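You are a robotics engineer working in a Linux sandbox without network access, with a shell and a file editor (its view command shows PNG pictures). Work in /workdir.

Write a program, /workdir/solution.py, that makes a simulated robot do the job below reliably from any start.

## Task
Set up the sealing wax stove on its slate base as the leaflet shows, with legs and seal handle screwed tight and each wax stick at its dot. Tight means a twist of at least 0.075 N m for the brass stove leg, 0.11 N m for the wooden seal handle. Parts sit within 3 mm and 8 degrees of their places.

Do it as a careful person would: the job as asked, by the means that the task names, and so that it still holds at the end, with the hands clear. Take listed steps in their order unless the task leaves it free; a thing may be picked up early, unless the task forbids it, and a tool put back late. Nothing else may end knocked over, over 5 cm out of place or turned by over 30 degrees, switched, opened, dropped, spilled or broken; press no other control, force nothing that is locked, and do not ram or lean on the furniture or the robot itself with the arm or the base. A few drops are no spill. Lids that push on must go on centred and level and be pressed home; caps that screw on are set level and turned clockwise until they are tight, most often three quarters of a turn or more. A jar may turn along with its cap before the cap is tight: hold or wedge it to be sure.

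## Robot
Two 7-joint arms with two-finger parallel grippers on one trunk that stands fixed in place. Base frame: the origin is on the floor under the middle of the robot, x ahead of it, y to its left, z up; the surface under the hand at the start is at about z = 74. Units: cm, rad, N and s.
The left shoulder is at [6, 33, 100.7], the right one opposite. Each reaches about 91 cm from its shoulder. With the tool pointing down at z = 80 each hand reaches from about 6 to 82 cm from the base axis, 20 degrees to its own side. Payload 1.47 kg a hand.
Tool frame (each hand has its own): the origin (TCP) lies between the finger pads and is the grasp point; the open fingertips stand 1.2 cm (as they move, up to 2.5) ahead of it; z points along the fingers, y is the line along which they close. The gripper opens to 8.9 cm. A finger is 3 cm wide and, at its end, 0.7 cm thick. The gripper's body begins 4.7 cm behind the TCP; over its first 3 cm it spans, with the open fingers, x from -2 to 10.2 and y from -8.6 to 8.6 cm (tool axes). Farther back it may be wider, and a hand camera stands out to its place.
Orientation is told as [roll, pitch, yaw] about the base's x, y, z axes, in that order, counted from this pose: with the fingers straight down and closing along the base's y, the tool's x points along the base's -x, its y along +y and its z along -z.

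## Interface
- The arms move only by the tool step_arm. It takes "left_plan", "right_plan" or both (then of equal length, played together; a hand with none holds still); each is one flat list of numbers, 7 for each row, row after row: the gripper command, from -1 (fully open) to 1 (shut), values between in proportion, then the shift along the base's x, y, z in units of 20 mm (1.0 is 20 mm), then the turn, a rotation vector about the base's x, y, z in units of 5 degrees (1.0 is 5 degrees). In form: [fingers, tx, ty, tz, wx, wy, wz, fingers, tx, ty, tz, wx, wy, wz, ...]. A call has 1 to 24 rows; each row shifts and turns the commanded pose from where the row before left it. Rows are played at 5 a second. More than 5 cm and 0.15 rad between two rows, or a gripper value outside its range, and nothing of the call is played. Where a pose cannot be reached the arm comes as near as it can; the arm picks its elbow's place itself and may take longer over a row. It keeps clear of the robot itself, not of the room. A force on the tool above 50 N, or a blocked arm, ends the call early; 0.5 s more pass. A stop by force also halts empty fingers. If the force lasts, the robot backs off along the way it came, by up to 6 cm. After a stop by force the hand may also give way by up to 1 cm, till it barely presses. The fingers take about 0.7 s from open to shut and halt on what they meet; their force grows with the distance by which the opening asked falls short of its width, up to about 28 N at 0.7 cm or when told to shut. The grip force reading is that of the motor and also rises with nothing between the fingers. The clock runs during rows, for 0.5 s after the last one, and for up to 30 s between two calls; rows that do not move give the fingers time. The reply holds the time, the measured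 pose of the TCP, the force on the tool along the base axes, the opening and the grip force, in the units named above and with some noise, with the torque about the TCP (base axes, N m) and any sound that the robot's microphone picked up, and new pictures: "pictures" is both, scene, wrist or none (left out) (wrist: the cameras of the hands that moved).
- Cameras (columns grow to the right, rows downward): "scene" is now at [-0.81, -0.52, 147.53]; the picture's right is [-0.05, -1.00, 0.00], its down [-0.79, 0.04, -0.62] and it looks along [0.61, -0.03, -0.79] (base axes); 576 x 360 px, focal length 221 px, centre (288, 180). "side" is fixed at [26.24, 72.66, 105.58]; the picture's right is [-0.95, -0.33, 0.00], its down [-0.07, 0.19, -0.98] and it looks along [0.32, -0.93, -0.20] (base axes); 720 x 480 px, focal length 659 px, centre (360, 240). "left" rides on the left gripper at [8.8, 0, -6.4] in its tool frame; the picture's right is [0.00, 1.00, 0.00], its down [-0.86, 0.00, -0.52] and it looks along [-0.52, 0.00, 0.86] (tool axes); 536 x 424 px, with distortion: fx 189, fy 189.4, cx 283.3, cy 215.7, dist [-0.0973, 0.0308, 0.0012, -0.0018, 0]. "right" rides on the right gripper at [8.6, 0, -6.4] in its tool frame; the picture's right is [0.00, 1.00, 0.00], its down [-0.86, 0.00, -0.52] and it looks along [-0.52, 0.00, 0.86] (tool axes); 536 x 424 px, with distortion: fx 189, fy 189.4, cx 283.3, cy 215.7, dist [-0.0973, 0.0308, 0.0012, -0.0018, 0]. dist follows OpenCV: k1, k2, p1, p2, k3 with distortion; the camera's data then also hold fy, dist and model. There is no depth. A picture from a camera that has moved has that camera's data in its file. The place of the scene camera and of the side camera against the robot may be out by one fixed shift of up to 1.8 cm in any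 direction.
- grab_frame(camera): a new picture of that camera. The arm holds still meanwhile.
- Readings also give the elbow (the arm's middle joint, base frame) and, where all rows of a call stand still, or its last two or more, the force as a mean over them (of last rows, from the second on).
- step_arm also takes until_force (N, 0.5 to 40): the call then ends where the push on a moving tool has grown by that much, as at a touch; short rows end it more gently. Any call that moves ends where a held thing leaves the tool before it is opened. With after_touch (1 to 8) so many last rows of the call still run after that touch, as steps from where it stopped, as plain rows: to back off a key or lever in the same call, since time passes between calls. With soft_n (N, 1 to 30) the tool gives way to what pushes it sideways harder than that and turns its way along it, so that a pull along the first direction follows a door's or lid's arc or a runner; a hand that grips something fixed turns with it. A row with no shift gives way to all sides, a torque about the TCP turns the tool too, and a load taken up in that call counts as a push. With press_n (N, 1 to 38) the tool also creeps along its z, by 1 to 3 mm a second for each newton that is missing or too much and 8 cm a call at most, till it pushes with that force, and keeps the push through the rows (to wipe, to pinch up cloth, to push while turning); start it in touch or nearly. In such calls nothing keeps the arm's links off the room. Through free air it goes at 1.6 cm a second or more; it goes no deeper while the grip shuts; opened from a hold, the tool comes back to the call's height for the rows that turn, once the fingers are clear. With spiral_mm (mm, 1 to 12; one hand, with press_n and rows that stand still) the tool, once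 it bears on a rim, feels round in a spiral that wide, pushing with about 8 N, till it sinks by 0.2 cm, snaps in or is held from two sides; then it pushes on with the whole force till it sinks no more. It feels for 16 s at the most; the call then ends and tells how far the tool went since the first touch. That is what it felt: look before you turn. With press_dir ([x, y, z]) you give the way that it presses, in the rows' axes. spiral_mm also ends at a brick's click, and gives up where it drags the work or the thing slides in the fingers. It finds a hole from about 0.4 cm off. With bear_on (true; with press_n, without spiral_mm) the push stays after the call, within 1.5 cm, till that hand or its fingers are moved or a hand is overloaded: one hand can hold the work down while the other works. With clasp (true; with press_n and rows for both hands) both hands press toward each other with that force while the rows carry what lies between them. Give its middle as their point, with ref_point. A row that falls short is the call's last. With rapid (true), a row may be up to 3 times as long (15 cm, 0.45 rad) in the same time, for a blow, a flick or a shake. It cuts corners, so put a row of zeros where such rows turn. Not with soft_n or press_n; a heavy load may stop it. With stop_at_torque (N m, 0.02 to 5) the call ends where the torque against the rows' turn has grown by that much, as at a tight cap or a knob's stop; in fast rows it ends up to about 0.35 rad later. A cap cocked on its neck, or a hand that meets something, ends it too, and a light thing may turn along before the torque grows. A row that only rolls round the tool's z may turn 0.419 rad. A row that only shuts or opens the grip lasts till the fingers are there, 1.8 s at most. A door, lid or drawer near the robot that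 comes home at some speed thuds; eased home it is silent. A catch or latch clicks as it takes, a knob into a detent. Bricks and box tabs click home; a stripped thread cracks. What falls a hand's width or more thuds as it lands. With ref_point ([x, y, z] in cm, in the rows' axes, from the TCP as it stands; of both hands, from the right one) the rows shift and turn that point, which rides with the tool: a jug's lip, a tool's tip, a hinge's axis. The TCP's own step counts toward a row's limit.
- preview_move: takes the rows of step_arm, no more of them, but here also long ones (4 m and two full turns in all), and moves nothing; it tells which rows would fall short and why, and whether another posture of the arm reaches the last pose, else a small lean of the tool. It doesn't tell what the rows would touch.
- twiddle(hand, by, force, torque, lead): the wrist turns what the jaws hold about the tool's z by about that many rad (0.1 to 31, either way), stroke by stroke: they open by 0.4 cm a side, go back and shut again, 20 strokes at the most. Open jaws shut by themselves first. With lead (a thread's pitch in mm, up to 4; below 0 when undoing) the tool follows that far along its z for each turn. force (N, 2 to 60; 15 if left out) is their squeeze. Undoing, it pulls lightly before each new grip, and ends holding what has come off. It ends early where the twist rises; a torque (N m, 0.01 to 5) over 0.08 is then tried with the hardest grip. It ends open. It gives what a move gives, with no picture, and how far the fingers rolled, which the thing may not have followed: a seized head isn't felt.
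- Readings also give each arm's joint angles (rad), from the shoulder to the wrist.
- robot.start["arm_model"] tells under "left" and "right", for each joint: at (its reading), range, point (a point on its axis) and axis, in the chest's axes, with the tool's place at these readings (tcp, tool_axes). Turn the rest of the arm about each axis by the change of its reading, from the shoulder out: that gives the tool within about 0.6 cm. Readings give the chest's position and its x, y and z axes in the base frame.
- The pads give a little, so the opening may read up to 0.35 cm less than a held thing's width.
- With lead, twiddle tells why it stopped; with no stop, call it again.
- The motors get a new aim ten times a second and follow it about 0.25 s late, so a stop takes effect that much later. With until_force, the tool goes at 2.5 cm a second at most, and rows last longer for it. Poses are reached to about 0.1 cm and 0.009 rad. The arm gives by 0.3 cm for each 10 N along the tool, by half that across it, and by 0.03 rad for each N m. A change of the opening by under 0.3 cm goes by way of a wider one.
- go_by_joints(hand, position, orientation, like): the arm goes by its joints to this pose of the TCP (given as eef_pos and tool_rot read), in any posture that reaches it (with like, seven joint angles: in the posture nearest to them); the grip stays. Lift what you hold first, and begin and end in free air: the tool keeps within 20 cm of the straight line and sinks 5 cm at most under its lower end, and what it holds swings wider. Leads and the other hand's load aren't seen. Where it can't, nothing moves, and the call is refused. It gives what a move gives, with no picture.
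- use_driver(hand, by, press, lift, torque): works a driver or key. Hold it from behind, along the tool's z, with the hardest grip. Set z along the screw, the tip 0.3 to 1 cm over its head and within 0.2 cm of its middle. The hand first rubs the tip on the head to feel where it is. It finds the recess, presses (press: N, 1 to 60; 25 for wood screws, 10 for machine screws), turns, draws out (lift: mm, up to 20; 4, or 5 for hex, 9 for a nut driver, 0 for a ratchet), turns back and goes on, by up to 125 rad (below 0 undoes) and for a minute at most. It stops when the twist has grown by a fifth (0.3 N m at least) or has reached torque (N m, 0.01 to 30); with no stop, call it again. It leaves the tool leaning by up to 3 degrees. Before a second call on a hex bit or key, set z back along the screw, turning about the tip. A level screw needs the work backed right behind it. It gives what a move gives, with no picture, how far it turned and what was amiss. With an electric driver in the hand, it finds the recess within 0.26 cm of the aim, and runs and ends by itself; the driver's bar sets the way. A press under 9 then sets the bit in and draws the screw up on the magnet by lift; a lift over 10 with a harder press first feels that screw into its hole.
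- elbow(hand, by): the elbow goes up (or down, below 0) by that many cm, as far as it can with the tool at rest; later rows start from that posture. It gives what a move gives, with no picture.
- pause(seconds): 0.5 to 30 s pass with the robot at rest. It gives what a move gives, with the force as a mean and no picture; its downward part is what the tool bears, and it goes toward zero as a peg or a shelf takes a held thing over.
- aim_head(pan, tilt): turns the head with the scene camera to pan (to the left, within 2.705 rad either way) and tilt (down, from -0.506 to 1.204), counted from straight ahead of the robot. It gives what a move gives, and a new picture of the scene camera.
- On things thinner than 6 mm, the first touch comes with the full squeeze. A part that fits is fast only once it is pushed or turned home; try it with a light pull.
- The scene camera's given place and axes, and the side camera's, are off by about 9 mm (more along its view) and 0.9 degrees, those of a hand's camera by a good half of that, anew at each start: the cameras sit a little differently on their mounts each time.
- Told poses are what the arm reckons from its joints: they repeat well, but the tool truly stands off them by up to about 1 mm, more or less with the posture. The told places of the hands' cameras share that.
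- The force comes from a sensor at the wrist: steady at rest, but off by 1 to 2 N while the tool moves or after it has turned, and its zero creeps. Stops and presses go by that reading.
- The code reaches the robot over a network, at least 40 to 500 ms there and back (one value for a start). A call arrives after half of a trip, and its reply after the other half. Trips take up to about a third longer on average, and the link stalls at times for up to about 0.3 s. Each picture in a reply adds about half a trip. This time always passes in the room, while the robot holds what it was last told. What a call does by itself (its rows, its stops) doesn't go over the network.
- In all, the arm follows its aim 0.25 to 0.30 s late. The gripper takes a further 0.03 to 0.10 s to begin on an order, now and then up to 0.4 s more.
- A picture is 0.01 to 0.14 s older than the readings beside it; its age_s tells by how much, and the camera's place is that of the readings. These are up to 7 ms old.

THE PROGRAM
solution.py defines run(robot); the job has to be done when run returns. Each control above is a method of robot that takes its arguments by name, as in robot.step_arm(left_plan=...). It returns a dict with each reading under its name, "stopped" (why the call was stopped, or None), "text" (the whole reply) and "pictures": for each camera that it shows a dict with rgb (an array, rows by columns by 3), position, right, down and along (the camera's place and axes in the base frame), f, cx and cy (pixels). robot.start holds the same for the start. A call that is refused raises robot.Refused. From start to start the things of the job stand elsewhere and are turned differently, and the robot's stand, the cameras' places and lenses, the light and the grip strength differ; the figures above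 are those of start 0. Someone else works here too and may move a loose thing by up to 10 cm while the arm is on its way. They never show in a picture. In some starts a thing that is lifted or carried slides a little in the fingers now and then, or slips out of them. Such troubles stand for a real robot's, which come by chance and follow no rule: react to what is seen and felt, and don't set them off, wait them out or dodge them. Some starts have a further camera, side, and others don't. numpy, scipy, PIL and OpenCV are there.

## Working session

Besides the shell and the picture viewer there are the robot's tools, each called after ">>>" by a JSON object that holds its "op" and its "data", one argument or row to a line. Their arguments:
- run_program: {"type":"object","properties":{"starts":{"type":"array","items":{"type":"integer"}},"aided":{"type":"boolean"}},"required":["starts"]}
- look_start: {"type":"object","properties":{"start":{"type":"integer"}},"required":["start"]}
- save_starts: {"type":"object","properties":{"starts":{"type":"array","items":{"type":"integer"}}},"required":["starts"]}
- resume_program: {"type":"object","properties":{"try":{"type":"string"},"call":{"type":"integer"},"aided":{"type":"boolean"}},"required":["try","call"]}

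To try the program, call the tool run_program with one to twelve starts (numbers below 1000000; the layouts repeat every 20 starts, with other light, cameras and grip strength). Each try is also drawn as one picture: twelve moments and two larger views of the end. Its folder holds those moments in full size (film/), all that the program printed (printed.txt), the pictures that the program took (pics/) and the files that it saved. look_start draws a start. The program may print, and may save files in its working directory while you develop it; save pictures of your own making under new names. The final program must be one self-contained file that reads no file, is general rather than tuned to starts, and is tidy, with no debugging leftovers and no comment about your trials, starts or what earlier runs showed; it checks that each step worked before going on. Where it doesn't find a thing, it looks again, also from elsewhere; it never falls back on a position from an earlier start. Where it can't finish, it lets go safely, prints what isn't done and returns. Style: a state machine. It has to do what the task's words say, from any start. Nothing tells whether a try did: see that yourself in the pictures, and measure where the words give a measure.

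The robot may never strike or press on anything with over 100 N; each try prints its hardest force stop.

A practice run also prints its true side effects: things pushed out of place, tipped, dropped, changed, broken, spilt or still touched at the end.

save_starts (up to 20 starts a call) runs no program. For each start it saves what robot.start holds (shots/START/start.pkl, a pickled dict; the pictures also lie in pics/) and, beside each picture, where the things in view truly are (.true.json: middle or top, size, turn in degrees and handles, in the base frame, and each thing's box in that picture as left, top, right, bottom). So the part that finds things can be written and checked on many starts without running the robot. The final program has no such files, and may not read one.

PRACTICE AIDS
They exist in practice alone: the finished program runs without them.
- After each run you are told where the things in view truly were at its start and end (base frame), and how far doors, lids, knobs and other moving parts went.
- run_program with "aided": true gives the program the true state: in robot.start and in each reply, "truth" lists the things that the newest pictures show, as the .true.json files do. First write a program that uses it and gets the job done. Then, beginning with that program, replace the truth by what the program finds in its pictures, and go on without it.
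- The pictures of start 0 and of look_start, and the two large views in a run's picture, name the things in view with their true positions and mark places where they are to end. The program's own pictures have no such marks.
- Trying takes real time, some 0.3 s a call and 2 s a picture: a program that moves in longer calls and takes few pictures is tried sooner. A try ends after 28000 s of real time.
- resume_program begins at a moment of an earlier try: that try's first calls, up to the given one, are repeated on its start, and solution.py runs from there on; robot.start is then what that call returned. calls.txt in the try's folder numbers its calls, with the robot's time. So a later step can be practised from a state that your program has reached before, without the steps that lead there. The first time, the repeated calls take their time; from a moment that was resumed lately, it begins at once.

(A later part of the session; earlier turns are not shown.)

```bash
cd /workdir && cat src/50_arm.py src/70_planner.py
```

```text
# ---------------------------------------------------------------- the arms

class Chain:
    """An arm's kinematics."""

    def __init__(self, start, hand):
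        model, axes = start["arm_model"][hand], np.array(start["chest axes"])
        chest = np.array(start["chest position"])
        self.at, self.limits = np.array(model["at"]), np.array(model["range"])
        self.points = np.array(model["point"]) @ axes + chest
        self.axes = np.array(model["axis"]) @ axes
        self.tool = frame(np.array(model["tcp"]) @ axes + chest,
                          Rotation.from_matrix((np.array(model["tool_axes"]) @ axes).T).as_rotvec())
        self.shoulder, self.sense = self.points[0], np.sign(self.axes[6] @ self.tool[:3, 2])
        self.span = norm(self.points[3] - self.points[1]) + norm(self.points[5] - self.points[3])
        crank = apply(inv(self.tool), self.points[5])
        self.crank, self.drop = norm(crank[:2]), -crank[2]

    def forward(self, joints):
        pose, points, axes = np.eye(4), [], []
        for point, axis, angle in zip(self.points, self.axes, joints - self.at):
            points.append(apply(pose, point))
            axes.append(pose[:3, :3] @ axis)
            step = frame(turn=axis * angle)
            step[:3, 3] = point - apply(step, point)
            pose = pose @ step
        return pose @ self.tool, np.array(points), np.array(axes)

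    def bearing(self, point):
        return np.arctan2(point[1] - self.shoulder[1], point[0] - self.shoulder[0])

    def shoulder_from(self, poses):
        return np.einsum("...i,...ij->j...", self.shoulder - poses[..., :3, 3], poses[..., :3, :3])

    def slack(self, poses):
        """How far the arm is from being stretched straight at these tool poses."""
        x, y, z = self.shoulder_from(poses)
        return self.span - np.hypot(np.hypot(x, y) - self.crank, z + self.drop)

    def twist(self, poses):
        """About how far the last joint is turned round the tool's z, with the elbow up."""
        x, y, _ = self.shoulder_from(poses)
        return np.arctan2(y, -x)

    def posture(self, pose):
        """Joint angles that reach the pose with the elbow up, or None."""
        joints = np.array([self.bearing(apply(pose, (0, 0, -self.drop))) * self.axes[0, 2], 0.1, 0, 2, 0, 1,
                           self.twist(pose) * self.sense])
        free = [0, 1, 3, 4, 5, 6]
        for _ in range(30):
            now, points, axes = self.forward(joints)
            error = np.r_[(pose[:3, 3] - now[:3, 3]) / 30, turn_between(now, pose)]
            if norm(error) < 1e-3:
                inside = (joints > self.limits[:, 0] + 0.1) & (joints < self.limits[:, 1] - 0.1)
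                return joints if inside.all() and abs(joints[4]) < 2 else None
            slope = np.c_[np.cross(axes, now[:3, 3] - points) / 30, axes].T[:, free]
            step = np.linalg.solve(slope.T @ slope + 1e-4 * np.eye(6), slope.T @ error)
            joints[free] += step * min(1, 0.5 / abs(step).max())
        return None


class Arm:
    """One arm: its readings, its camera and its moves."""

    def __init__(self, robot, hand):
        self.robot, self.hand, self.reply = robot, hand, robot.start
        self.side = 1 if hand == "left" else -1
        self.chain = Chain(robot.start, hand)
        self.mount, self.offset = np.eye(4), np.zeros(3)
        self.grip = -1.0
        self.lag = np.eye(4)  # from the measured pose to the commanded one

    def read(self, name):
        return np.array(self.reply[f"{self.hand}_{name}"], float)

    @property
    def pose(self):
        turn = Rotation.from_euler("xyz", self.read("tool_rot")).as_rotvec()
        return frame(self.read("eef_pos") + self.offset, turn) @ TOOL_DOWN

    @property
    def aim(self):
        return self.pose @ self.lag

    @aim.setter
    def aim(self, pose):
        self.lag = inv(self.pose) @ pose

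    @property
    def width(self):
        return float(self.read("gripper_width"))

    def hand_points(self):
        return apply(self.pose, np.concatenate([box_points(box, 9) for box in gripper_boxes(self.width)]))

    def call(self, control, **arguments):
        try:
            self.reply = getattr(self.robot, control)(**arguments)
        except self.robot.Refused as refusal:
            raise Setback(f"{control} was refused: {refusal}") from refusal
        self.aim = self.pose
        return self.reply["stopped"] or ""

    def follow(self, poses, **options):
        """Goes through the poses; tells why it was stopped, if it was."""
        for first in range(0, len(poses), 24):
            batch = poses[first:first + 24]
            rows = [np.r_[self.grip, (b[:3, 3] - a[:3, 3]) / 2, turn_between(a, b) / (5 * DEG)]
                    for a, b in zip([self.aim] + batch, batch)]
            stopped = self.call("step_arm", **{f"{self.hand}_plan": np.ravel(rows).tolist()}, **options)
            if stopped:
                return stopped
            if "press_n" not in options and "now the measured one" not in self.reply["text"]:
                self.aim = batch[-1]
        return ""

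    def go(self, poses):
        """Goes through the poses in free air."""
        stopped = self.follow(poses)
        if stopped:
            raise Setback(stopped)
        if norm(self.pose[:3, 3] - poses[-1][:3, 3]) > 1.5 or norm(turn_between(self.pose, poses[-1])) > 0.1:
            raise Setback(f"the {self.hand} hand fell short")

    def move(self, pose, stride=3.0):
        self.go(line(self.aim, pose, stride))

    def settle(self, pose):
        """Goes to a pose as exactly as the joints allow."""
        self.move(pose, 1.5)
        if norm(pose[:2, 3] - self.pose[:2, 3]) > 0.11:
            self.aim = nudged(self.aim, 0.6 * (self.pose[:3, 3] - pose[:3, 3]))
            self.move(pose)

    def feel(self, way, stride=0.15, force=3):
        """Shifts the tool slowly till it meets something; tells whether it did."""
        start = self.aim
        stopped = self.follow(line(start, nudged(start, way), stride), until_force=force)
        if stopped and "as was asked" not in stopped:
            raise Setback(stopped)
        if stopped:
            self.aim = nudged(start, way * (way @ (self.pose - start)[:3, 3]) / (way @ way))
        return bool(stopped)

    def spiral(self, millimetres):
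        self.follow([self.aim] * 2, press_n=6, spiral_mm=millimetres)

    def spread(self, width):
        """Sets the opening for the moves to come."""
        self.grip = float(np.clip(1 - 2 * width / FULL_WIDTH, -1, 1))

    def fingers(self, width):
        self.spread(width)
        self.follow([self.aim] * 2)

    def swing_to(self, pose):
        """Goes to a pose by the joints; tells whether the robot agreed to."""
        joints = self.posture_for(pose)
        angles = Rotation.from_matrix((pose @ TOOL_DOWN)[:3, :3]).as_euler("xyz")
        try:
            stopped = self.call("go_by_joints", hand=self.hand, position=(pose[:3, 3] - self.offset).tolist(),
                                orientation=angles.tolist(), like=joints.tolist())
        except Setback:
            return False
        if stopped:
            raise Setback(stopped)
        self.aim = pose
        return True

    def twiddle(self, by, **options):
        """Turns what is between the fingers; tells how far, and whether the twist rose to the torque."""
        self.call("twiddle", hand=self.hand, by=by, force=20, **options)
        self.spread(self.width)
        return abs(float(self.reply["fingers rolled"])), "rose to the torque" in self.reply["text"]

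    def in_reach(self, pose):
        inward = -yaw(self.chain.bearing(pose[:3, 3]))[:3, 0]
        return nudged(pose, 1.1 * inward * max(0, 0.8 - self.chain.slack(pose)))

    def posture_for(self, pose):
        joints = self.chain.posture(pose)
        if joints is None:
            raise Setback(f"the {self.hand} arm cannot reach {pose[:3, 3].round()}")
        return joints

    def swung(self, pose):
        """The poses that the tool passes when the joints go evenly to a pose."""
        now, then = self.read("joint angles"), self.posture_for(self.in_reach(pose))
        count = int(max(norm((pose - self.aim)[:3, 3]) / 2, abs(then - now)[4:].max() / 0.13)) + 2
        return [self.aim] + [self.chain.forward(joints)[0] for joints in np.linspace(now, then, count)[1:-1]] + [pose]

    def ways_to(self, pose, bows):
        """Rows of poses to a goal, straight or bowed toward the robot; the wrist turns as its joints allow."""
        swung = self.swung(pose)
        offsets = np.linspace(self.aim, pose, len(swung))[:, :3, 3] - np.array(swung)[:, :3, 3]
        bulge = np.outer(np.sin(np.linspace(0, PI, len(swung))), (-1, 0, 0))
        return [[nudged(each, by) for each, by in zip(swung, offsets + bow * bulge)] for bow in bows]

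    def unwind(self, height):
        """Frees a wrist that has run to the end of its range, with the tool at this height."""
        if max(abs(self.read("joint angles")[[4, 6]]) - (2.3, 3.0)) > 0:
            self.follow(line(self.aim, nudged(self.aim, UP * max(0, height - self.aim[2, 3])), 3))
            self.swing_to(self.pointing(self.pose[:3, 3], 0, 0))

    def pointing(self, point, height, twist, lean=0.0, back=0.0):
        """A tool pose over a point, leaning toward the shoulder as far as reaching it needs."""
        for angle in np.arange(lean, 50 * DEG, 5 * DEG):
            pose = (frame(point) @ yaw(self.chain.bearing(point)) @ pitch(-angle) @ shift(z=height / np.cos(angle))
                    @ yaw(PI - twist) @ TOOL_DOWN @ shift(back))
            if self.chain.slack(pose) > 2:
                break
        return pose


def line(a, b, stride, spin=0.0):
    """Poses from a to b; the turn about the tool's z goes the way round that is nearest to spin."""
    lean = swing(a[:3, 2], b[:3, 2])
    twist = spin + wrap(turn_between(nudged(a, turn=lean), b) @ b[:3, 2] - spin)
    way = b[:3, 3] - a[:3, 3]
    count = int(max(norm(way) / stride, np.hypot(twist, norm(lean)) / 0.14)) + 1
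    return [nudged(a, way * t, lean * t) @ yaw(twist * t) for t in np.arange(1, count + 1) / count]


def through(start, poses, stride=4.0):
    return [pose for a, b in zip([start] + poses, poses) for pose in line(a, b, stride)]


# ---------------------------------------------------------------- choosing a grasp

Plan = namedtuple("Plan", "cost arm grasp width opening goal")  # the grasp is the tool's pose in the part's frame
LEANS = np.r_[np.arange(-180, 180, 15), -22, -8, 8, 22] * DEG
SIDESTEPS = (0, -0.5, 0.5, -0.75, 0.75, -1.0, 1.0, -1.2, 1.2)
LETTING_GO = 0.7
HIGHEST_COST = 8.0


def grasps(grip, screwed):
    """All grasps of one kind with their costs: deep, central and square ones are cheap."""
    options = np.array(list(itertools.product(LEANS, SIDESTEPS, grip.depths)))
    offsets = np.array([pitch(lean) @ shift(side, 0, depth - fingertip(grip.width)) for lean, side, depth in options])
    lean, side, depth = abs(options.T)
    costs = 0.5 * side ** 2 + 1.5 * (1 - depth / depth.max()) + 0.5 * lean + screwed * (lean + side > 0)
    pinches = np.array(grip.pinches)
    off_centre = 0.4 * (norm(pinches[:, :2, 3], axis=1) - norm(pinches[0, :2, 3]))
    return (pinches[:, None] @ offsets).reshape(-1, 4, 4), (off_centre[:, None] + costs).ravel()


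def strain(arm, tools):
    """The cost of tool poses for an arm; infinite where it could not rise from them."""
    raised = tools.copy()
    raised[..., 2, 3] += 6
    slack, twist = arm.chain.slack(raised), abs(arm.chain.twist(tools))
    slant = np.arccos(np.clip(-tools[..., 2, 2], -1, 1))
    costs = 0.2 * np.maximum(0, 3 - slack) + np.maximum(0, twist - 2.4) + 1.5 * slant ** 2
    return np.where((slack > 0.8) & (twist < 2.85) & (slant < 66 * DEG), costs, np.inf)


class Room:
    """Judges the room that the hand has near a place while its fingers go from one opening to another."""

    def __init__(self, scene, part, place, width, opening):
        self.scene = scene
        self.rims, things = (cloud[norm(cloud - place, axis=1) < reach]
                             for cloud, reach in ((scene.rims(), 12), (scene.obstacles(part), 26)))
        self.cloud = np.concatenate([things, self.rims - 0.45 * UP])
        self.boxes = np.concatenate([gripper_boxes(width)[:2], gripper_boxes(opening)])
        self.corners = box_corners(self.boxes)
        self.margins = np.where(self.corners[:, 2] > 0, 0.09, 0.6)

    def cost(self, tool, least=0.08):
        corners = apply(tool, self.corners)
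        if ((corners[:, 2] - self.scene.ground(corners) < self.margins).any()
                or clearance(tool, self.boxes[:6], self.rims) < least):
            return np.inf
        gap = clearance(tool, self.boxes[:6], self.cloud)
        if gap > least:
            gap = min(gap, clearance(tool, self.boxes[6:], self.cloud))
        return 5 * max(0, 0.6 - gap) if gap > least else np.inf


def plan_move(scene, part, grip, arms, goals):
    """The cheapest way to take a part from where it lies to one of the goal poses, or None.

    arms maps each arm to the cost of using it.
    """
    kind, goals = part.kind, np.array(goals)
    holds, hold_costs = grasps(grip, kind.torque > 0)
    openings = [(min(grip.width + extra, FULL_WIDTH), cost) for extra, cost in ((1.4, 0), (0.6, 0.6))]
    pick_rooms = [Room(scene, part, part.middle, grip.width, opening) for opening, _ in openings]
    goal_room = Room(scene, part, goals[0, :3, 3], grip.width, grip.width + LETTING_GO)
    nearly_shut = gripper_boxes(grip.width + 0.3)
    best = Plan(HIGHEST_COST, *[None] * 5)
    for arm, arm_cost in arms.items():
        picks = part.pose @ holds
        twists = arm.chain.twist(picks)
        costs = arm_cost + hold_costs + strain(arm, picks) + 0.04 * abs(twists - arm.chain.twist(arm.pose))
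        tips = box_corners(nearly_shut[:2]) @ picks[:, :3, :3].transpose(0, 2, 1) + picks[:, None, :3, 3]
        usable = np.flatnonzero(np.isfinite(costs) & (tips[..., 2] > scene.ground(tips)).all(1))
        puts = goals @ holds[usable, None]
        totals = costs[usable, None] + strain(arm, puts) + 0.12 * abs(arm.chain.twist(puts) - twists[usable, None])
        for row in np.argsort(totals.min(1)):
            grasp, pick = holds[usable[row]], picks[usable[row]]
            if totals[row].min() >= best.cost:
                break
            if clearance(grasp, nearly_shut[:2], kind.shape.cloud) < 0.1 or clearance(grasp, nearly_shut, kind.shape.corners) < 0.1:
                continue
            cramp, opening = min((room.cost(pick) + cost, width) for room, (width, cost) in zip(pick_rooms, openings))
            if totals[row].min() + cramp >= best.cost or arm.chain.posture(pick) is None:
                continue
            for column in np.argsort(totals[row]):
                if totals[row, column] + cramp >= best.cost:
                    break
                cost = totals[row, column] + cramp + goal_room.cost(puts[row, column])
                if cost < best.cost and arm.chain.posture(puts[row, column]) is not None:
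                    best = Plan(cost, arm, grasp, grip.width, opening, goals[column])
    return best if best.arm else None


def standing_on(spot, shape, attitude):
    """The pose in which a shape, turned as given, touches the ground with its middle over a spot."""
    turned = frame(-attitude[:3, 3]) @ attitude
    return frame(spot - np.r_[apply(turned, shape.middle)[:2], apply(turned, shape.corners)[:, 2].min()]) @ turned


def plan_aside(scene, part, arms):
    """A move to a free spot from which the part is easier to take: upright if possible, else on the way there."""
    stages, askew = [spun(24)], tilt(part.pose)
    squat = part.kind.shape.corners[:, 2].max() < 3  # such a part falls upright from a slant
    for slant in np.array([20, 40, 55, 75, 90]) * DEG:
        if squat and askew > 1.6 * slant + 10 * DEG:
            righting = swing(part.pose[:3, :3] @ (0.001, 0, 1), UP) * (1 - slant / askew)
            tipped = [nudged(part.pose, turn=turn[:3, :3] @ righting) for turn in spun(12)]
            stages.append([each for pose in tipped if tilt(pose) < slant + 15 * DEG for each in spun(8, pose)])
    as_it_lies = spun(24, part.pose)
    stages += [sorted(as_it_lies[4:-3], key=lambda pose: pose[0, 2])[:6], as_it_lies]  # best with its top to the robot
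    for attitudes, spot, grip in itertools.product(stages, scene.free_spots(part), part.kind.grips):
        plan = plan_move(scene, part, grip, arms, [standing_on(spot, part.kind.shape, each) for each in attitudes])
        if plan:
            return plan
    return None
```

```bash
cd /workdir && sed -n 1,290p src/80_job.py
```

```text
# ---------------------------------------------------------------- getting about and looking

class Worker:
    """Both arms at the table; one of them works while the other waits at its side."""

    def __init__(self, robot):
        self.robot = robot
        self.arms = [Arm(robot, "right"), Arm(robot, "left")]
        self.arm = None
        self.scene = None
        self.held = self.grasp = self.hold_width = None

    def other(self):
        return next(arm for arm in self.arms if arm is not self.arm)

    def use(self, arm):
        if self.arm not in (None, arm):
            self.park(self.arm)
        self.arm = arm

    def arms_for(self, point):
        """The arms that may work at a point, each with the cost of choosing it."""
        across = point[1] - self.scene.board[1, 3]
        return {arm: 0.4 * (arm is not self.arm) + 0.08 * max(0, -arm.side * across)
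                for arm in self.arms if arm.side * across > -15}

    def park(self, arm):
        self.travel(arm, shift(30, self.scene.board[1, 3] + arm.side * 39, self.scene.board[2, 3] + 26)
                    @ yaw(PI) @ TOOL_DOWN)

    def raised(self, arm, pose):
        """The pose lifted till the hand clears all on the table, and drawn in to stay in reach."""
        lowest = apply(pose, box_corners(gripper_boxes(2)))[:, 2].min()
        return arm.in_reach(nudged(pose, UP * max(0, self.scene.safe_height(self.held) - lowest)))

    def travel(self, arm, goal):
        """Takes an empty hand up, across and down to a pose."""
        start, end = self.raised(arm, arm.aim), self.raised(arm, goal)
        if norm(start[:3, 3] - arm.aim[:3, 3]) > 0.5:
            arm.move(start)
        cloud, boxes = self.scene.obstacles(self.held), gripper_boxes(arm.width)
        cloud = np.concatenate([cloud[cloud[:, 2] > self.scene.slate[2, 3] + 3]]
                               + [each.hand_points() for each in self.arms if each is not arm])

        def room(poses):
            return min([0.9] + [clearance(pose, boxes, cloud) for pose in poses[1:-1]])

        if room(arm.swung(end)) < 0.9 or not arm.swing_to(end):
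            ways = [[self.raised(arm, pose) for pose in way] for way in arm.ways_to(end, (0, 4, 8, 12))]
            arm.go(through(arm.aim, max(ways, key=room)[1:]))
        if norm(goal[:3, 3] - end[:3, 3]) > 0.1:
            arm.move(goal, 2.5)

    def carry_to(self, goal, margin=2.0):
        """Takes the held part to a pose, no higher than need be, and checks the hold on the way."""
        arm, scene = self.arm, self.scene
        load = apply(inv(self.grasp), self.held.kind.shape.corners)
        boxes = np.concatenate([gripper_boxes(arm.width), [[load.min(0) - margin + 1, load.max(0) + margin - 1]]])
        corners, cloud = box_corners(boxes), np.concatenate([scene.obstacles(self.held), scene.rims()])

        def lift(pose):
            points = apply(pose, corners)
            height = max(0, (scene.ground(points) + 1 - points[:, 2]).max())
            while height < 14 and clearance(nudged(pose, UP * height), boxes, cloud) < 1:
                height += 1
            return height

        def lifted(way):
            heights = maximum_filter1d([pose[2, 3] + lift(pose) for pose in way], 3)
            return [arm.in_reach(nudged(pose, UP * (height - pose[2, 3]))) for pose, height in zip(way, heights)]

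        ways = [lifted(way) for way in arm.ways_to(goal, (0, 4, 8))]
        way = ways[np.argmin([np.mean(each, axis=0)[2, 3] + 0.5 * number for number, each in enumerate(ways)])]
        for leg in [way[:1]] + [way[first:first + 5] for first in range(1, len(way), 5)] + [[goal]]:
            arm.go(through(arm.aim, leg, 2.5))
            self.check_hold()

    def check_hold(self):
        if abs(self.arm.width - self.hold_width) > 0.3:
            raise Setback(f"the {self.held.kind.name} has slipped in the fingers")

    def look(self, arm):
        view = View(self.robot.grab_frame(camera=arm.hand)["pictures"][arm.hand], arm.mount, arm.offset)
        boxes = gripper_boxes(arm.width)[:11]
        if self.held and arm is self.arm:
            boxes[:6, 0, 0] = 0.5  # a held part covers the far halves of the fingers
        for box in boxes:
            view.hide(apply(arm.pose, box_points(box, 3)))
        view.classify(self.scene.board, self.scene.slate)
        return view

    def look_from(self, arm, poses):
        self.use(arm)
        views = []
        for pose in poses:
            self.travel(arm, self.raised(arm, pose))
            if arm.width < FULL_WIDTH - 1:
                arm.fingers(FULL_WIDTH)
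            views.append(self.look(arm))
        return views

    def overview(self, arm, round_number):
        """Views from high over an arm's half of the board; each round takes them from somewhere else."""
        x, spread, twist = [(-1, 0, 0), (-6, 6, 0.7), (3, -3, -0.7)][round_number % 3]
        return self.look_from(arm, [arm.pointing(apply(self.scene.board, (x, arm.side * (y + spread), 0)), 24, twist)
                                    for y in (27, 8)])

    def close_views(self, part, point):
        """Two views of a point from sides where nothing stands in the way; they differ from try to try."""
        arms = self.arms_for(point)
        arm, cloud = min(arms, key=arms.get), self.scene.obstacles(part)
        tree, twists = cKDTree(cloud), np.linspace(-2.5, 2.5, 11)
        height = max(self.scene.safe_height() + 2.6 - point[2], 9)
        poses, costs = [], []
        for twist in twists:
            for extra in (0, 4, 8):
                pose = self.raised(arm, arm.pointing(point, height + extra, twist, back=0.6 * height - 5))
                cramped = clearance(pose, gripper_boxes(FULL_WIDTH), cloud) < 1.2 or arm.chain.posture(pose) is None
                if not cramped:
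                    break
            sight = np.linspace(point, apply(pose, LENS), 20)[2:]
            poses.append(pose)
            costs.append(100 * cramped + 0.1 * extra + 0.3 * np.sum(tree.query(sight)[0] < 1.2))
        wanted = wrap(arm.chain.twist(arm.pose) + 2.0 * (part.tries % 3 == 2))
        pairs = [pair for pair in itertools.permutations(range(len(twists)), 2) if 3 <= abs(pair[0] - pair[1]) <= 4]
        pair = min(pairs, key=lambda p: costs[p[0]] + costs[p[1]] + 0.15 * abs(twists[p[0]] - wanted)
                   + 0.05 * abs(twists[p[1]]) - 0.1 * abs(p[0] - p[1]))
        if max(costs[index] for index in pair) >= 100:
            raise Setback(f"there is no room to look at the {part.kind.name}")
        return self.look_from(arm, [poses[index] for index in pair])

    def side_view(self, point):
        """A view by the other hand of what the working hand holds, or None where it has no room."""
        helper, holder, hand = self.other(), self.arm.pose, self.arm.hand_points()
        things = self.scene.obstacles(self.held)
        tree, choices = cKDTree(things), []

        def possible(tool):
            return (helper.chain.posture(tool) is not None
                    and clearance(tool, gripper_boxes(FULL_WIDTH), np.concatenate([hand, things])) > 2.9)

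        for side, distance in itertools.product(np.arange(60, 181, 15) * DEG, (27, 31)):
            toward = yaw(helper.side * side + PI)
            eye = point - distance * (toward @ pitch(24 * DEG))[:3, 0]
            pose = frame(eye) @ toward @ pitch(-35 * DEG) @ TOOL_DOWN @ frame(-LENS)
            outside = self.raised(helper, nudged(pose, (0, helper.side * 8, 3)))
            if helper.chain.slack(pose) > 2 and possible(pose) and possible(outside):
                hidden = np.sum(tree.query(np.linspace(point, eye, 30)[3:])[0] < 1)
                choices.append((abs(abs(toward[:3, 0] @ holder[:3, 1]) - 0.75) + 0.02 * distance + 0.1 * hidden
                                + 0.3 * abs(side - PI / 2), pose, outside))
        if not choices:
            return None
        _, pose, outside = min(choices, key=lambda choice: choice[0])
        view = None
        try:
            self.travel(helper, outside)
            helper.spread(FULL_WIDTH)
            helper.follow(line(helper.aim, pose, 3))
            view = self.look(helper)
            self.scene.screen([view], point, self.held, hand)
            helper.move(outside)
        except Setback as setback:
            print(f"The other hand could not get round to look: {setback}.")
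        self.park(helper)
        return view


# ---------------------------------------------------------------- the state machine

MOST_TRIES, MOST_SETBACKS = 15, 30  # for one part, and for the whole job
LEDGES = (1.3, 2.6, 3.9, 5.2, 6.3)  # heights at which a fallen part may lie on the stove
THREAD_TURN = 18  # from where a thread takes to where it is tight

# Ties, in the tool's axes, for the ways in which a part may move between the pads.
SHIFTING, SAGGING, SWINGING = (20, 20, 1000, 3000, 3000, 20), (300, 20, 5, 3000, 3000, 20), (3, 30, 3, 1000, 10, 20)


class Job(Worker):
    """Each state is a method that returns the next state, or None at the end."""

    def __init__(self, robot):
        super().__init__(robot)
        self.part = self.plan = self.views = self.side_up = None
        self.aside, self.doubted = False, np.zeros(3)
        self.surveys = self.reviews = self.misses = self.setbacks = 0

    def find_table(self):
        for arm in self.arms:
            arm.move(nudged(arm.pose, UP * max(0, TABLE_HEIGHT + 27 - arm.pose[2, 3])))
            arm.swing_to(shift(30, arm.side * 42, TABLE_HEIGHT + 29) @ yaw(PI) @ TOOL_DOWN)
        for pan, tip in ((0, 0.95), (-0.3, 0.85), (0.3, 1.05)):
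            view = View(self.robot.aim_head(pan=pan, tilt=tip)["pictures"]["scene"])
            score, board = find_board([view], shift(52, 0, TABLE_HEIGHT + BOARD_SIZE[2]), 30, 30 * DEG)
            if score > 0.5:
                self.scene = Scene(board)
                return self.calibrate_cameras
        raise Setback("the board is not to be seen")

    def calibrate_cameras(self):
        scene, self.views = self.scene, []
        for arm in self.arms:
            arm.mount, arm.offset = np.eye(4), np.zeros(3)
            views = self.overview(arm, self.setbacks)
            views += self.look_from(arm, [arm.pointing(scene.slate[:3, 3], 14, twist, lean * DEG)
                                          for twist, lean in ((-1.9, 0), (0, 25), (1.9, 0))])
            board = scene.board if scene.parts else find_board(views, scene.board, 8, 6 * DEG)[1]
            slate = find_slate(views, board @ SLATE_ON_BOARD, 12, 42 * DEG)[1]
            for view in views:
                view.classify(board, slate)
            arm.mount, board, slate = calibrate(views, board, slate, slate_marks([]))
            colours = max(itertools.permutations(STICK_KINDS), key=lambda order: quality(slate_marks(order), slate, views))
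            scene.marks = slate_marks(colours)
            if fit_slate(slate, views, scene.marks)[1] < 0.7:
                raise Setback(f"the {arm.hand} camera does not show the slate clearly")
            if arm is self.arms[0]:
                scene.board, scene.slate, scene.parts = board, slate, leaflet_steps(colours)
            arm.offset = scene.slate[:3, 3] - slate[:3, 3]
            for view in views[:2]:
                view.pose = nudged(view.pose, arm.offset)
                self.views.append(view)
        return self.find_parts

    def survey(self):
        self.surveys += 1
        self.views = [view for arm in (self.arm, self.other()) for view in self.overview(arm, self.surveys)]
        return self.find_parts

    def find_parts(self):
        scene = self.scene
        loose = [part for part in scene.parts if not part.done]
        for part in loose:
            part.lost = part.lost or not scene.track(part, self.views)
        for part in sorted(loose, key=lambda each: (each.kind.stuff == "brass", each.kind is SEAL_KIND)):
            if part.lost:
                scene.search(part, self.views, scene.board[:3, 3], np.inf, ROUGH_FIT)
        return self.next_step

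    def next_step(self):
        self.part = next((part for part in self.scene.parts if not part.done), None)
        return self.locate if self.part else self.review

    def locate(self):
        """Looks closely where the part was last; it may be there, in its seat, or gone."""
        scene, part = self.scene, self.part
        part.tries += 1
        if part.tries > MOST_TRIES:
            return self.finish
        if part.pose is None:
            return self.survey
        point = part.middle
        self.views = self.close_views(part, point)
        if norm((point - apply(scene.slate @ part.seat, part.kind.shape.middle))[:2]) < 5:
            scene.track_slate(self.views)
            if scene.seated(part, self.views):
                part.done = not part.kind.torque
                return self.next_step if part.done else self.regrip
            if part.turned > 3 and scene.track(part, self.views) and norm(part.middle - point) < 0.6:
                return self.regrip
        for other in scene.parts:
            if other is not part and not (other.done or other.lost) and self.in_sight(other, point):
                if not scene.track(other, self.views):
                    scene.search(other, self.views, other.middle, 13)
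        by_stove = within(point, scene.slate, SLATE_SIZE + 6)
        if not (scene.search(part, self.views, point, 3) or scene.search(part, self.views, point, 14)
                or by_stove and scene.search(part, self.views, point, 11, GOOD_FIT + 0.1, LEDGES)):
            part.lost = True
            print(f"The {part.kind.name} is not where it was; looking over the table.")
            return self.survey
        return self.choose_move if norm((part.middle - point)[:2]) < 4 else self.locate

    def in_sight(self, part, point):
        pixels = [view.project(apply(part.pose, part.kind.shape.corners))[None] for view in self.views]
        return norm(part.middle - point) < 13 and all(sample(view.free, at).all() for view, at in zip(self.views, pixels))

    def choose_move(self):
        """Plans the way straight to the seat or, for a part that lies badly, to a free spot."""
        scene, part, kind = self.scene, self.part, self.part.kind
        arms = self.arms_for(part.middle)
        seats = [scene.slate @ part.seat @ shift(z=kind.proud) @ turn for turn in kind.turns]
        fallen = tilt(part.pose) > 50 * DEG and kind is not SPOON_KIND
        direct = None if fallen else plan_move(scene, part, kind.grips[0], arms, seats)
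        self.plan, self.aside = direct or plan_aside(scene, part, arms), not direct
        if not self.plan:
            scene.postpone(part)
            raise Setback(f"there is no room to take hold of the {kind.name}")
        return self.pick

    def pick(self):
        scene, part, kind, plan, arm = self.scene, self.part, self.part.kind, self.plan, self.plan.arm
        self.use(arm)
```

```bash
cd /workdir && sed -n 291,570p src/80_job.py
```

```text
        above = part.pose @ plan.grasp @ shift(z=-self.standoff(plan.grasp))
        self.travel(arm, self.raised(arm, above))
        arm.spread(plan.opening)
        arm.move(above, 2)
        planned = part.pose
        if not scene.track(part, self.views + [self.look(arm)]) or norm(turn_between(planned, part.pose)) > 12 * DEG:
            part.pose = planned
            if norm(part.middle - self.doubted) > 0.4:
                print(f"The {kind.name} has moved, or the hand's shade hides it; looking again.")
                self.doubted = part.middle
                return self.locate
        target = part.pose @ plan.grasp
        arm.settle(target @ shift(z=-self.standoff(plan.grasp)))
        if arm.feel(target[:3, 3] - arm.aim[:3, 3], stride=0.35, force=4):
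            if norm(arm.pose[:3, 3] - target[:3, 3]) > 0.45:
                raise Setback(f"the fingers met something on the way to the {kind.name}")
            arm.move(arm.pose @ shift(z=fingertip(plan.opening) - fingertip(plan.width) - 0.06))
        arm.fingers(0)
        if abs(arm.width - plan.width) > 0.3:
            arm.fingers(plan.opening)
            raise Setback(f"the fingers missed the {kind.name}")
        error = apply(inv(target), arm.pose[:3, 3])
        self.held, self.grasp, self.hold_width = part, plan.grasp @ shift(error[0], 0, error[2]), arm.width
        self.misses, self.side_up, part.turned = 0, laid_flat(kind, part.pose)[2, :3], 0.0
        stuck = arm.feel(UP * 2, stride=0.5, force=9)
        if stuck or abs(arm.width - plan.width) > 0.3:
            arm.feel(target[:3, 3] - arm.aim[:3, 3])
            self.let_go()
            part.pose = target @ inv(plan.grasp)
            raise Setback(f"the {kind.name} did not come up with the fingers")
        return self.set_aside if self.aside else self.carry

    def standoff(self, grasp):
        """How far the hand has to draw back for its fingertips to clear the part."""
        points = apply(inv(grasp), self.part.kind.shape.cloud)
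        return fingertip(2) + 0.8 - points[abs(points[:, 0]) < 2, 2].min()

    def seat_pose(self, height):
        """The tool's pose with the part this far over its seat, in the turn that was planned."""
        seats = [self.scene.slate @ self.part.seat @ turn for turn in self.part.kind.turns]
        return min(seats, key=lambda seat: norm(turn_between(seat, self.plan.goal))) @ shift(z=height) @ self.grasp

    def measure_hold(self, thoroughly):
        """Finds how the part sits in the fingers; the other hand helps where it has slid."""
        self.check_hold()
        scene, part, shape, tool = self.scene, self.part, self.part.kind.shape, self.arm.pose
        part.pose = tool @ inv(self.grasp)
        views = [self.look(self.arm)]
        scene.track_slate(views)
        scene.screen(views, part.middle, part)

        def best_fit(drops, angles, ties):
            guesses = [nudged(part.pose, -UP * drop, tool[:3, 1] * angle * DEG, apply(tool, (0, 0, 2)))
                       for drop, angle in itertools.product(drops, angles)]
            return max((fit(shape, guess, views, ties, tool[:3, :3]) for guess in guesses),
                       key=lambda pose: quality(shape, pose, views) - 0.3 * norm(turn_between(pose, part.pose))
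                       - 0.04 * slide(pose))

        def slide(pose):
            return norm(apply(pose, shape.middle) - part.middle)

        drops = (0, 0.5, 1, 1.5, 2)
        seen = best_fit([0], [0], SHIFTING)
        if (thoroughly or max(slide(seen), slide(best_fit(drops, [0], SAGGING))) > 0.2
                or quality(shape, seen, views) < GOOD_FIT):
            if part.kind in STICK_KINDS.values():  # the top of a stick mirrors the hand
                views[0].hide(apply(tool, box_points([(-1, -1, -3), (1, 1, 2)])))
            views += filter(None, [self.side_view(part.middle)])
            self.check_hold()
            moved = (best_fit(drops, (0, -12, 12, -28, 28), SWINGING) if len(views) > 1
                     else best_fit(drops, [0], SAGGING))
            seen = max(best_fit([0], [0], SHIFTING), moved,
                       key=lambda pose: quality(shape, pose, views) - 0.03 * (pose is moved))
        if quality(shape, seen, views) > GOOD_FIT - 0.1:
            part.pose, self.grasp = seen, inv(seen) @ tool

    def carry(self):
        self.carry_to(self.seat_pose(self.part.kind.entry + 1.5))
        return self.seat

    def seat(self):
        arm, kind = self.arm, self.part.kind
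        self.measure_hold(thoroughly=self.misses > 0)
        if not np.isfinite(self.cramp(self.seat_pose(kind.proud), lenient=True)):
            print(f"The {kind.name} sits too askew in the fingers.")
            return self.put_down
        arm.settle(self.seat_pose(kind.entry + 0.5))
        if not self.insert():
            self.misses += 1
            print(f"The {kind.name} did not go in.")
            arm.move(self.seat_pose(kind.entry + 1.5), 0.6)
            return self.seat if self.misses < 3 else self.put_down
        self.part.pose = arm.pose @ inv(self.grasp)
        in_line = norm(self.grasp[:2, 3]) < 0.12 and tilt(self.grasp) > PI - 1.5 * DEG
        if kind.torque and in_line:
            self.held = None
            return self.screw
        self.let_go()
        return self.locate

    def insert(self):
        """Lowers the part till it bears, and feels for the seat if it is on the rim; tells whether it went in."""
        arm, kind = self.arm, self.part.kind
        travel = kind.entry - kind.proud
        for force in (3, 5):
            arm.feel(-UP * (self.height() + 0.4), force=force)
            touch = self.height()
            if touch < kind.proud + 0.4 * travel:
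                return True
        for millimetres in (1.5, 3.5):
            arm.spiral(millimetres)
            if self.height() < max(touch - 0.55 * travel, kind.proud + 0.4 * travel):
                return True
        return False

    def height(self):
        """Takes any push off the held part, and tells how high it is over its seat."""
        self.check_hold()
        push = self.arm.read("ft_force")[2]
        if push > 3:
            self.arm.move(nudged(self.arm.pose, UP * GIVE * push))
        return self.arm.pose[2, 3] - self.seat_pose(0)[2, 3]

    def let_go(self):
        arm = self.arm
        self.held.pose, self.held = arm.pose @ inv(self.grasp), None
        arm.fingers(self.plan.width + LETTING_GO)
        arm.move(arm.aim @ shift(z=-self.standoff(self.grasp)), 1)

    def cramp(self, tool, lenient=False):
        """The cost of letting go of the held part at a tool pose."""
        room = Room(self.scene, self.held, tool[:3, 3], self.hold_width, self.hold_width + LETTING_GO * (not lenient))
        if lenient:
            return room.cost(nudged(tool, UP * 0.4), least=-0.15)
        return room.cost(tool) + strain(self.arm, tool) if self.arm.chain.posture(tool) is not None else np.inf

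    def set_aside(self):
        """Stands the part on a free spot, to take hold of it anew."""
        self.carry_to(nudged(self.plan.goal, UP * 2.5) @ self.grasp)
        self.measure_hold(thoroughly=True)
        if not np.isfinite(self.cramp(self.plan.goal @ self.grasp, lenient=True)):
            return self.put_down
        self.arm.move(nudged(self.plan.goal, UP * 1.2) @ self.grasp, 1)
        self.arm.feel(-UP * 2)
        self.let_go()
        return self.locate

    def put_down(self):
        """Lays what the hand holds on a free spot nearby, with the side up that it had when it was taken."""
        arm, part, shape = self.arm, self.held, self.held.kind.shape
        self.hold_width, part.pose = arm.width, arm.pose @ inv(self.grasp)
        level = nudged(part.pose, turn=swing(part.pose[:3, :3] @ self.side_up, UP))
        tools = [standing_on(spot, shape, yaw(angle * DEG) @ level) @ self.grasp
                 for spot in self.scene.free_spots(part, 4.5) for angle in (0, -40, 40, -80, 80)]
        tool = next((tool for tool in tools if np.isfinite(self.cramp(tool))), tools[0])
        self.carry_to(nudged(tool, UP * 3.2), margin=3)
        arm.feel(-UP * 4.5, stride=0.25)
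        self.let_go()
        return self.locate

    def regrip(self):
        """Brings open fingers down round a part that stands on its thread, in line with it."""
        scene, part, kind = self.scene, self.part, self.part.kind
        grip = kind.grips[0]
        self.grasp = grip.pinches[0] @ shift(z=grip.depths[0] - fingertip(grip.width))
        tool = scene.slate @ part.seat @ shift(z=kind.proud) @ self.grasp
        arm = max(self.arms, key=lambda each: min(each.chain.slack(tool), 2) + 0.1 * (each is self.arm))
        self.grasp = self.grasp @ yaw(-arm.chain.twist(tool))
        height = kind.proud + self.standoff(self.grasp)
        self.use(arm)
        self.travel(arm, self.raised(arm, scene.slate @ part.seat @ shift(z=height) @ self.grasp))
        scene.track_slate([self.look(arm)])
        arm.spread(grip.width + 1.2)
        arm.settle(scene.slate @ part.seat @ shift(z=height) @ self.grasp)
        if arm.feel(-UP * (height - kind.proud), stride=0.35, force=4):
            raise Setback(f"the fingers met something on the way to the {kind.name}")
        return self.screw

    def screw(self):
        """Turns the part down its thread till it is tight; one that binds early is backed off and started anew."""
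        arm, part, kind = self.arm, self.part, self.part.kind
        began = part.turned
        for _ in range(6):
            margin = 1.5 if part.turned < THREAD_TURN + 3.5 else 1.2  # a weak grip slips short of the wider margin
            turned, tight = arm.twiddle(max(THREAD_TURN - part.turned, 0) + 4, torque=margin * kind.torque,
                                        lead=kind.lead)
            part.turned += turned
            part.done = tight and (part.turned > THREAD_TURN - 6 or part.backed_off)
            if part.done or arm.width < 0.3 or part.turned > began + THREAD_TURN + 10:
                break
            if tight:
                arm.twiddle(-part.turned - 2, lead=-kind.lead)
                part.turned, part.backed_off = 0.0, True
        arm.fingers(kind.grips[0].width + 1)
        arm.move(nudged(arm.aim, UP * self.standoff(self.grasp)), 1)
        if not part.done:
            raise Setback(f"the {kind.name} has not come tight")
        part.pose = self.scene.slate @ part.seat
        return self.next_step

    def review(self):
        """Looks over the finished stove; a part that no view shows in its place is taken up again."""
        scene = self.scene
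        self.reviews += 1
        doubtful = list(scene.parts)
        for twist in (0, 1.6, -1.6):
            if doubtful:
                point = np.mean([part.middle for part in doubtful], axis=0)
                arm = max(self.arms, key=lambda each: -norm(each.chain.shoulder - point) + 5 * (each is self.arm))
                views = self.look_from(arm, [arm.pointing(point, 13, twist + side, back=3) for side in (-0.8, 0.8)])
                scene.track_slate(views)
                doubtful = [part for part in doubtful if not scene.seated(part, views)]
                kinds = [part.kind for part in doubtful]  # a part in its place vouches for those that bear it
                doubtful = [part for part in doubtful if BEARS.get(part.kind, part.kind) in kinds]
        for part in doubtful:
            print(f"The {part.kind.name} is not seen in its place.")
            part.done = False
        return self.next_step if doubtful and self.reviews < 3 else self.finish

    def recover(self):
        """Gets the hand into a safe state after a setback, and takes up the work again."""
        if not self.scene or not self.scene.parts or len(self.views or []) < 2:
            return self.find_table
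        self.arm.unwind(self.scene.safe_height(self.held) + 12)
        if self.held and self.arm.width > 0.25:
            return self.put_down
        if self.held:
            pose = self.arm.pose @ inv(self.grasp)
            below = apply(pose, self.held.kind.shape.middle)
            self.held.pose = standing_on(np.r_[below[:2], self.scene.ground(below[None])], self.held.kind.shape, pose)
            self.held = None
            self.arm.fingers(LETTING_GO)
        return self.next_step

    def lower_here(self):
        """Lowers what the hand holds till it bears, and lets go."""
        self.arm.feel(-UP * (self.arm.pose[2, 3] - TABLE_HEIGHT), stride=0.35)
        self.let_go()

    def finish(self):
        """Lets go of what is still held, takes the hands away and reports."""
        for release in (self.put_down, self.lower_here):
            if self.held:
                attempt(release)
        for arm in self.arms if self.scene else []:
            attempt(self.park, arm)
        if not self.scene or not self.scene.parts:
            print("Not done: the whole stove.")
        elif all(part.done for part in self.scene.parts):
            print("The stove is set up.")
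        else:
            print(f"Not done: {', '.join(part.kind.name for part in self.scene.parts if not part.done)}.")


def attempt(step, *arguments):
    """Carries out a step; gives whether it worked, and what it returned."""
    try:
        return True, step(*arguments)
    except (Setback, ValueError, IndexError, cv2.error) as setback:
        print(f"Setback: {setback}.")
        return False, None


def run(robot):
    job = Job(robot)
    state = job.find_table
    while state:
        worked, state = attempt(state)
        if not worked:
            job.setbacks += 1
            state = job.recover if job.setbacks < MOST_SETBACKS else job.finish
```

```bash
cd /workdir && cat src/60_scene.py; sed -n 200,220p src/30_vision.py
```

```text
# ---------------------------------------------------------------- what is known of the table

TABLE_HEIGHT = 74  # roughly; the calibration measures it
GOOD_FIT, ROUGH_FIT = 0.55, 0.35
GROUNDED = (0, 0, 60, 3000, 3000, 0)


def rim(shape, size):
    return shape.cloud[(abs(shape.cloud[:, :2]) > size[:2] / 2 - 0.01).any(1)]


def laid_flat(kind, pose):
    """The pose turned to the nearest way in which the part can stand or lie."""
    ups = np.array([(rest @ turn)[2, :3] for rest in kind.rests for turn in kind.turns]) @ pose[:3, :3].T
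    return nudged(pose, turn=swing(ups[ups[:, 2].argmax()], UP), about=apply(pose, kind.shape.middle))


def same_way_round(part, pose):
    """A fallen stick looks the same either way round; its foot is the end that has moved least."""
    if part.kind not in STICK_KINDS.values() or part.pose is None or tilt(pose) < 50 * DEG:
        return pose
    return min(pose, pose @ STICK_FLIP, key=lambda each: norm((each - part.pose)[:3, 3]))


class Scene:
    RIMS = rim(BOARD, BOARD_SIZE), rim(SLATE, SLATE_SIZE)

    def __init__(self, board):
        self.board, self.slate = board, board @ SLATE_ON_BOARD
        self.marks = slate_marks([])
        self.parts = []

    def ground(self, points):
        """The height of the table, the board or the slate under each point."""
        height = np.full(np.shape(points)[:-1], self.board[2, 3] - BOARD_SIZE[2])
        for pose, size in ((self.board, BOARD_SIZE), (self.slate, SLATE_SIZE)):
            height[within(points, pose, size)] = pose[2, 3]
        return height

    def things(self, but=None):
        """Points on all that stands on the board, the slate and the table."""
        return np.concatenate([apply(self.board, BOARD_FITTINGS.cloud), apply(self.slate, SLATE_FITTINGS.cloud)]
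                              + [apply(part.pose, part.kind.shape.cloud) for part in self.parts
                                 if part is not but and not part.lost])

    def obstacles(self, but=None):
        return np.concatenate([self.things(but), apply(self.board, LEAFLET.cloud)])

    def rims(self):
        return np.concatenate([apply(self.board, self.RIMS[0]), apply(self.slate, self.RIMS[1])])

    def safe_height(self, but=None):
        return self.things(but)[:, 2].max() + 1.5

    def screen(self, views, target, but=None, more=np.zeros((0, 3))):
        cloud = np.concatenate([self.things(but), apply(self.slate, SLATE.cloud), more])
        for view in views:
            view.screen(cloud, target)

    def free_spots(self, part, roomy=8):
        """Places on the board with room round them, the best first."""
        spots = apply(self.board, grid(np.arange(-8, 9, 1.0), np.arange(-27, 28, 1.0), [0]).reshape(-1, 3))
        crowd = np.concatenate([self.things(part), apply(self.slate, SLATE.cloud)])
        room = cKDTree(crowd[:, :2]).query(spots[:, :2])[0]
        chosen = []
        for spot in spots[np.argsort(0.1 * norm(spots - part.middle, axis=1) - np.minimum(room, roomy))[:400]]:
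            if all(norm(spot - other) > 7 for other in chosen):
                chosen.append(spot)
        return chosen[:4]

    def postpone(self, part):
        """Lets the next part of the same step of the leaflet go first, which may clear the way."""
        index = self.parts.index(part)
        other = self.parts[min(index + 1, len(self.parts) - 1)]
        if other is not part and not other.done and (other.kind is part.kind or part.kind in STICK_KINDS.values()):
            self.parts[index:index + 2] = other, part
            if other.kind is part.kind:
                part.seat, other.seat = other.seat, part.seat

    def track_slate(self, views):
        """Follows the slate, which lies loose, with all that is on it."""
        for view in views:
            view.screen(self.things(), self.slate[:3, 3])
        pose, share = fit_slate(self.slate, views, self.marks)
        if share < GOOD_FIT:
            pose, share = fit_slate(find_slate(views, self.slate, 12, 42 * DEG)[1], views, self.marks)
            if share < GOOD_FIT + 0.1:
                return
        for part in self.parts:
            if part.done:
                part.pose = pose @ inv(self.slate) @ part.pose
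        self.slate = pose

    def rested(self, kind, pose):
        """The pose as it would be with the part lying flat, and with it leaning over an edge."""
        shape, middle = kind.shape, apply(pose, kind.shape.middle)
        flat = laid_flat(kind, pose)
        points = apply(flat, shape.cloud)
        drops = np.unique(self.ground(points)) - points[:, 2].min()
        poses = [nudged(flat, UP * drops[abs(drops).argmin()])]
        for axis in self.board[:3, :2].T if len(drops) > 1 else []:
            leant = [nudged(flat, turn=axis * angle, about=middle) for angle in np.arange(-45, 46, 1.5) * DEG]
            clouds = [apply(each, shape.cloud) for each in leant]
            lifts = [(self.ground(cloud) - cloud[:, 2]).max() for cloud in clouds]
            lowest = int(np.argmin(lifts))
            if 1 < abs(lowest - len(lifts) // 2) < len(lifts) // 2:
                poses.append(nudged(leant[lowest], UP * lifts[lowest]))
        return [each for each in poses if abs(apply(each, shape.middle)[2] - middle[2]) < 0.6]

    def refine(self, part, pose, views):
        """The best fit near a pose, and its score; one that rests on the ground is preferred."""
        shape = part.kind.shape
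        self.screen(views, pose[:3, 3], part)
        free = fit(shape, fit(shape, pose, views, GROUNDED, reaches=(7, 6, 4)), views, reaches=(6, 4, 3, 2, 2))
        if wrong_side_up(shape, free, views):
            pose = free = fit(shape, free @ SPOON_FLIP, views, reaches=(3, 2, 2))
        starts = [free] + [pose] * bool(norm(turn_between(pose, free)) > 8 * DEG)
        fits = [free] + [fit(shape, rested, views, GROUNDED, reaches=(4, 3, 2, 2))
                         for start in starts for rested in self.rested(part.kind, start)]
        scores = [quality(shape, each, views) for each in fits]
        corners = apply(free, shape.corners)
        sunk = np.clip((self.ground(corners) - corners[:, 2]).max() - 0.08, 0, 0.15)
        best = int(np.argmax([scores[0] - sunk - (0.02 if shape is SPOON else 0.12)] + scores[1:]))
        found = self.squared(fits[best])
        if shape.turned:  # a round part keeps the spin about its axis that it was given
            found = nudged(pose, (found - pose)[:3, 3], swing(pose[:3, 2], found[:3, 2]))
        return max(scores[0] - 0.05, scores[best] * (best > 0)), found

    def squared(self, pose):
        """What stands in one of the board's square holders is in line with the board."""
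        if tilt(pose) > 8 * DEG or min(norm((pose - self.board @ holder)[:2, 3]) for holder in HOLDERS) > 0.5:
            return pose
        return nudged(pose, turn=min((turn_between(pose, self.board @ turn) for turn in spun(4)), key=norm))

    def under_leaflet(self, points):
        x, y, _ = np.moveaxis(apply(inv(self.board), points), -1, 0)
        return (x > LEAFLET.cloud[:, 0].min()) & (abs(y) < LEAFLET.cloud[:, 1].max())

    def taken(self, part, pose):
        """Whether another thing is known to be there."""
        others = [apply(self.slate, SLATE_FITTINGS.cloud[SLATE_FITTINGS.cloud[:, 2] > 1.1])]
        others += [apply(each.pose, each.kind.shape.cloud) for each in self.parts if each is not part and not each.lost]
        gaps = cKDTree(np.concatenate(others)).query(apply(pose, part.kind.shape.cloud), distance_upper_bound=1)[0]
        return np.mean(gaps < 0.3) > 0.4 or self.under_leaflet(apply(pose, part.kind.shape.middle))

    def search(self, part, views, centre, radius, least=GOOD_FIT, lifts=(0, 0.7)):
        """Looks for a part round a point, at some heights over the ground; tells whether it was found."""
        ground = apply(self.board, grid(np.arange(-24, 30, 0.25), np.arange(-55, 55, 0.25), [0])[:, :, 0])
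        ground[..., 2] = self.ground(ground)
        allowed = ~self.under_leaflet(ground) & (norm((ground - centre)[..., :2], axis=-1) < radius)
        best, found = 0.0, None
        for lift in lifts:
            guesses = [pose for colour, pose in candidates(part.kind, views, ground + UP * lift, allowed)
                       if colour > 0.15 and not self.taken(part, pose)]
            for guess in guesses[:6] + [part.pose] * (not part.lost):
                score, pose = self.refine(part, guess, views)
                colour = colour_match(part.kind.shape, pose, views)
                merit = score + 0.3 * colour - 0.08 * (tilt(pose) > 50 * DEG)
                if merit > best and score > least and colour > 0.2 and not self.taken(part, pose):
                    best, found = merit, pose
            if best > GOOD_FIT + 0.2:
                break
        if found is not None:
            part.pose, part.lost = same_way_round(part, found), False
        return found is not None

    def track(self, part, views):
        """Checks that every view shows the part where it was, and refines its pose."""
        score, pose = self.refine(part, part.pose, views)
        outlines = [Silhouette(part.kind.shape, pose, view).outline() for view in views]
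        doubted = any(len(outline.points) > 40 and edge_share([outline]) < 0.4 for outline in outlines)
        if score < GOOD_FIT + 0.1 or doubted or self.taken(part, pose):
            return False
        part.pose, part.lost = pose, False
        return True

    def seated(self, part, views):
        """Whether the views show the part in its place, or on its thread and ready to be screwed down."""
        kind, seat = part.kind, self.slate @ part.seat
        rise = kind.proud if kind.torque and not part.done else 0
        self.screen(views, seat[:3, 3], part)
        level = fit(kind.shape, nudged(seat, UP * rise / 2), views, ties=(5, 5, 5, 3000, 3000, 30), reaches=(4, 3, 2, 2))
        free = fit(kind.shape, level, views)
        score, miss = quality(kind.shape, level, views), level[:3, 3] - seat[:3, 3]
        askew = tilt(free) > 6 * DEG and quality(kind.shape, free, views) > score + 0.06
        if (score < GOOD_FIT - 0.1 or askew or norm(miss[:2]) > 0.28 or not -0.25 < miss[2] < rise + 0.2
                or wrong_side_up(kind.shape, level, views)):
            return False
        part.pose, part.lost = level, False
        return True


        rows.append((np.diag([2, 2, 2, 4, 4, 4]), np.zeros(6)))
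        rows.append((np.r_[0, 0, 0, pose[:3, 2] * 1000 * shape.turned][None], [0]))
        rows.append((trust, trust @ np.r_[apply(start, shape.middle) - middle, turn_between(pose, start)]))
        step = solve(rows)
        pose = nudged(pose, step[:3], step[3:], middle)
    return pose


def fit_slate(pose, views, marks):
    for reach in (8, 6, 4, 2, 2):
        rows = [outline.equations(reach, pose[:3, 3]) for view in views for outline in slate_outlines(view, pose, marks)]
        step = solve(rows + [(np.diag([30, 30, 1e5, 1e6, 1e6, 400]), np.zeros(6))])
        pose = nudged(pose, step[:3], step[3:])
    return pose, edge_share([outline for view in views for outline in slate_outlines(view, pose, marks)])


def solve(rows):
    return np.linalg.lstsq(np.concatenate([a for a, _ in rows]), np.concatenate([b for _, b in rows]), rcond=None)[0]


def quality(shape, pose, views):
```

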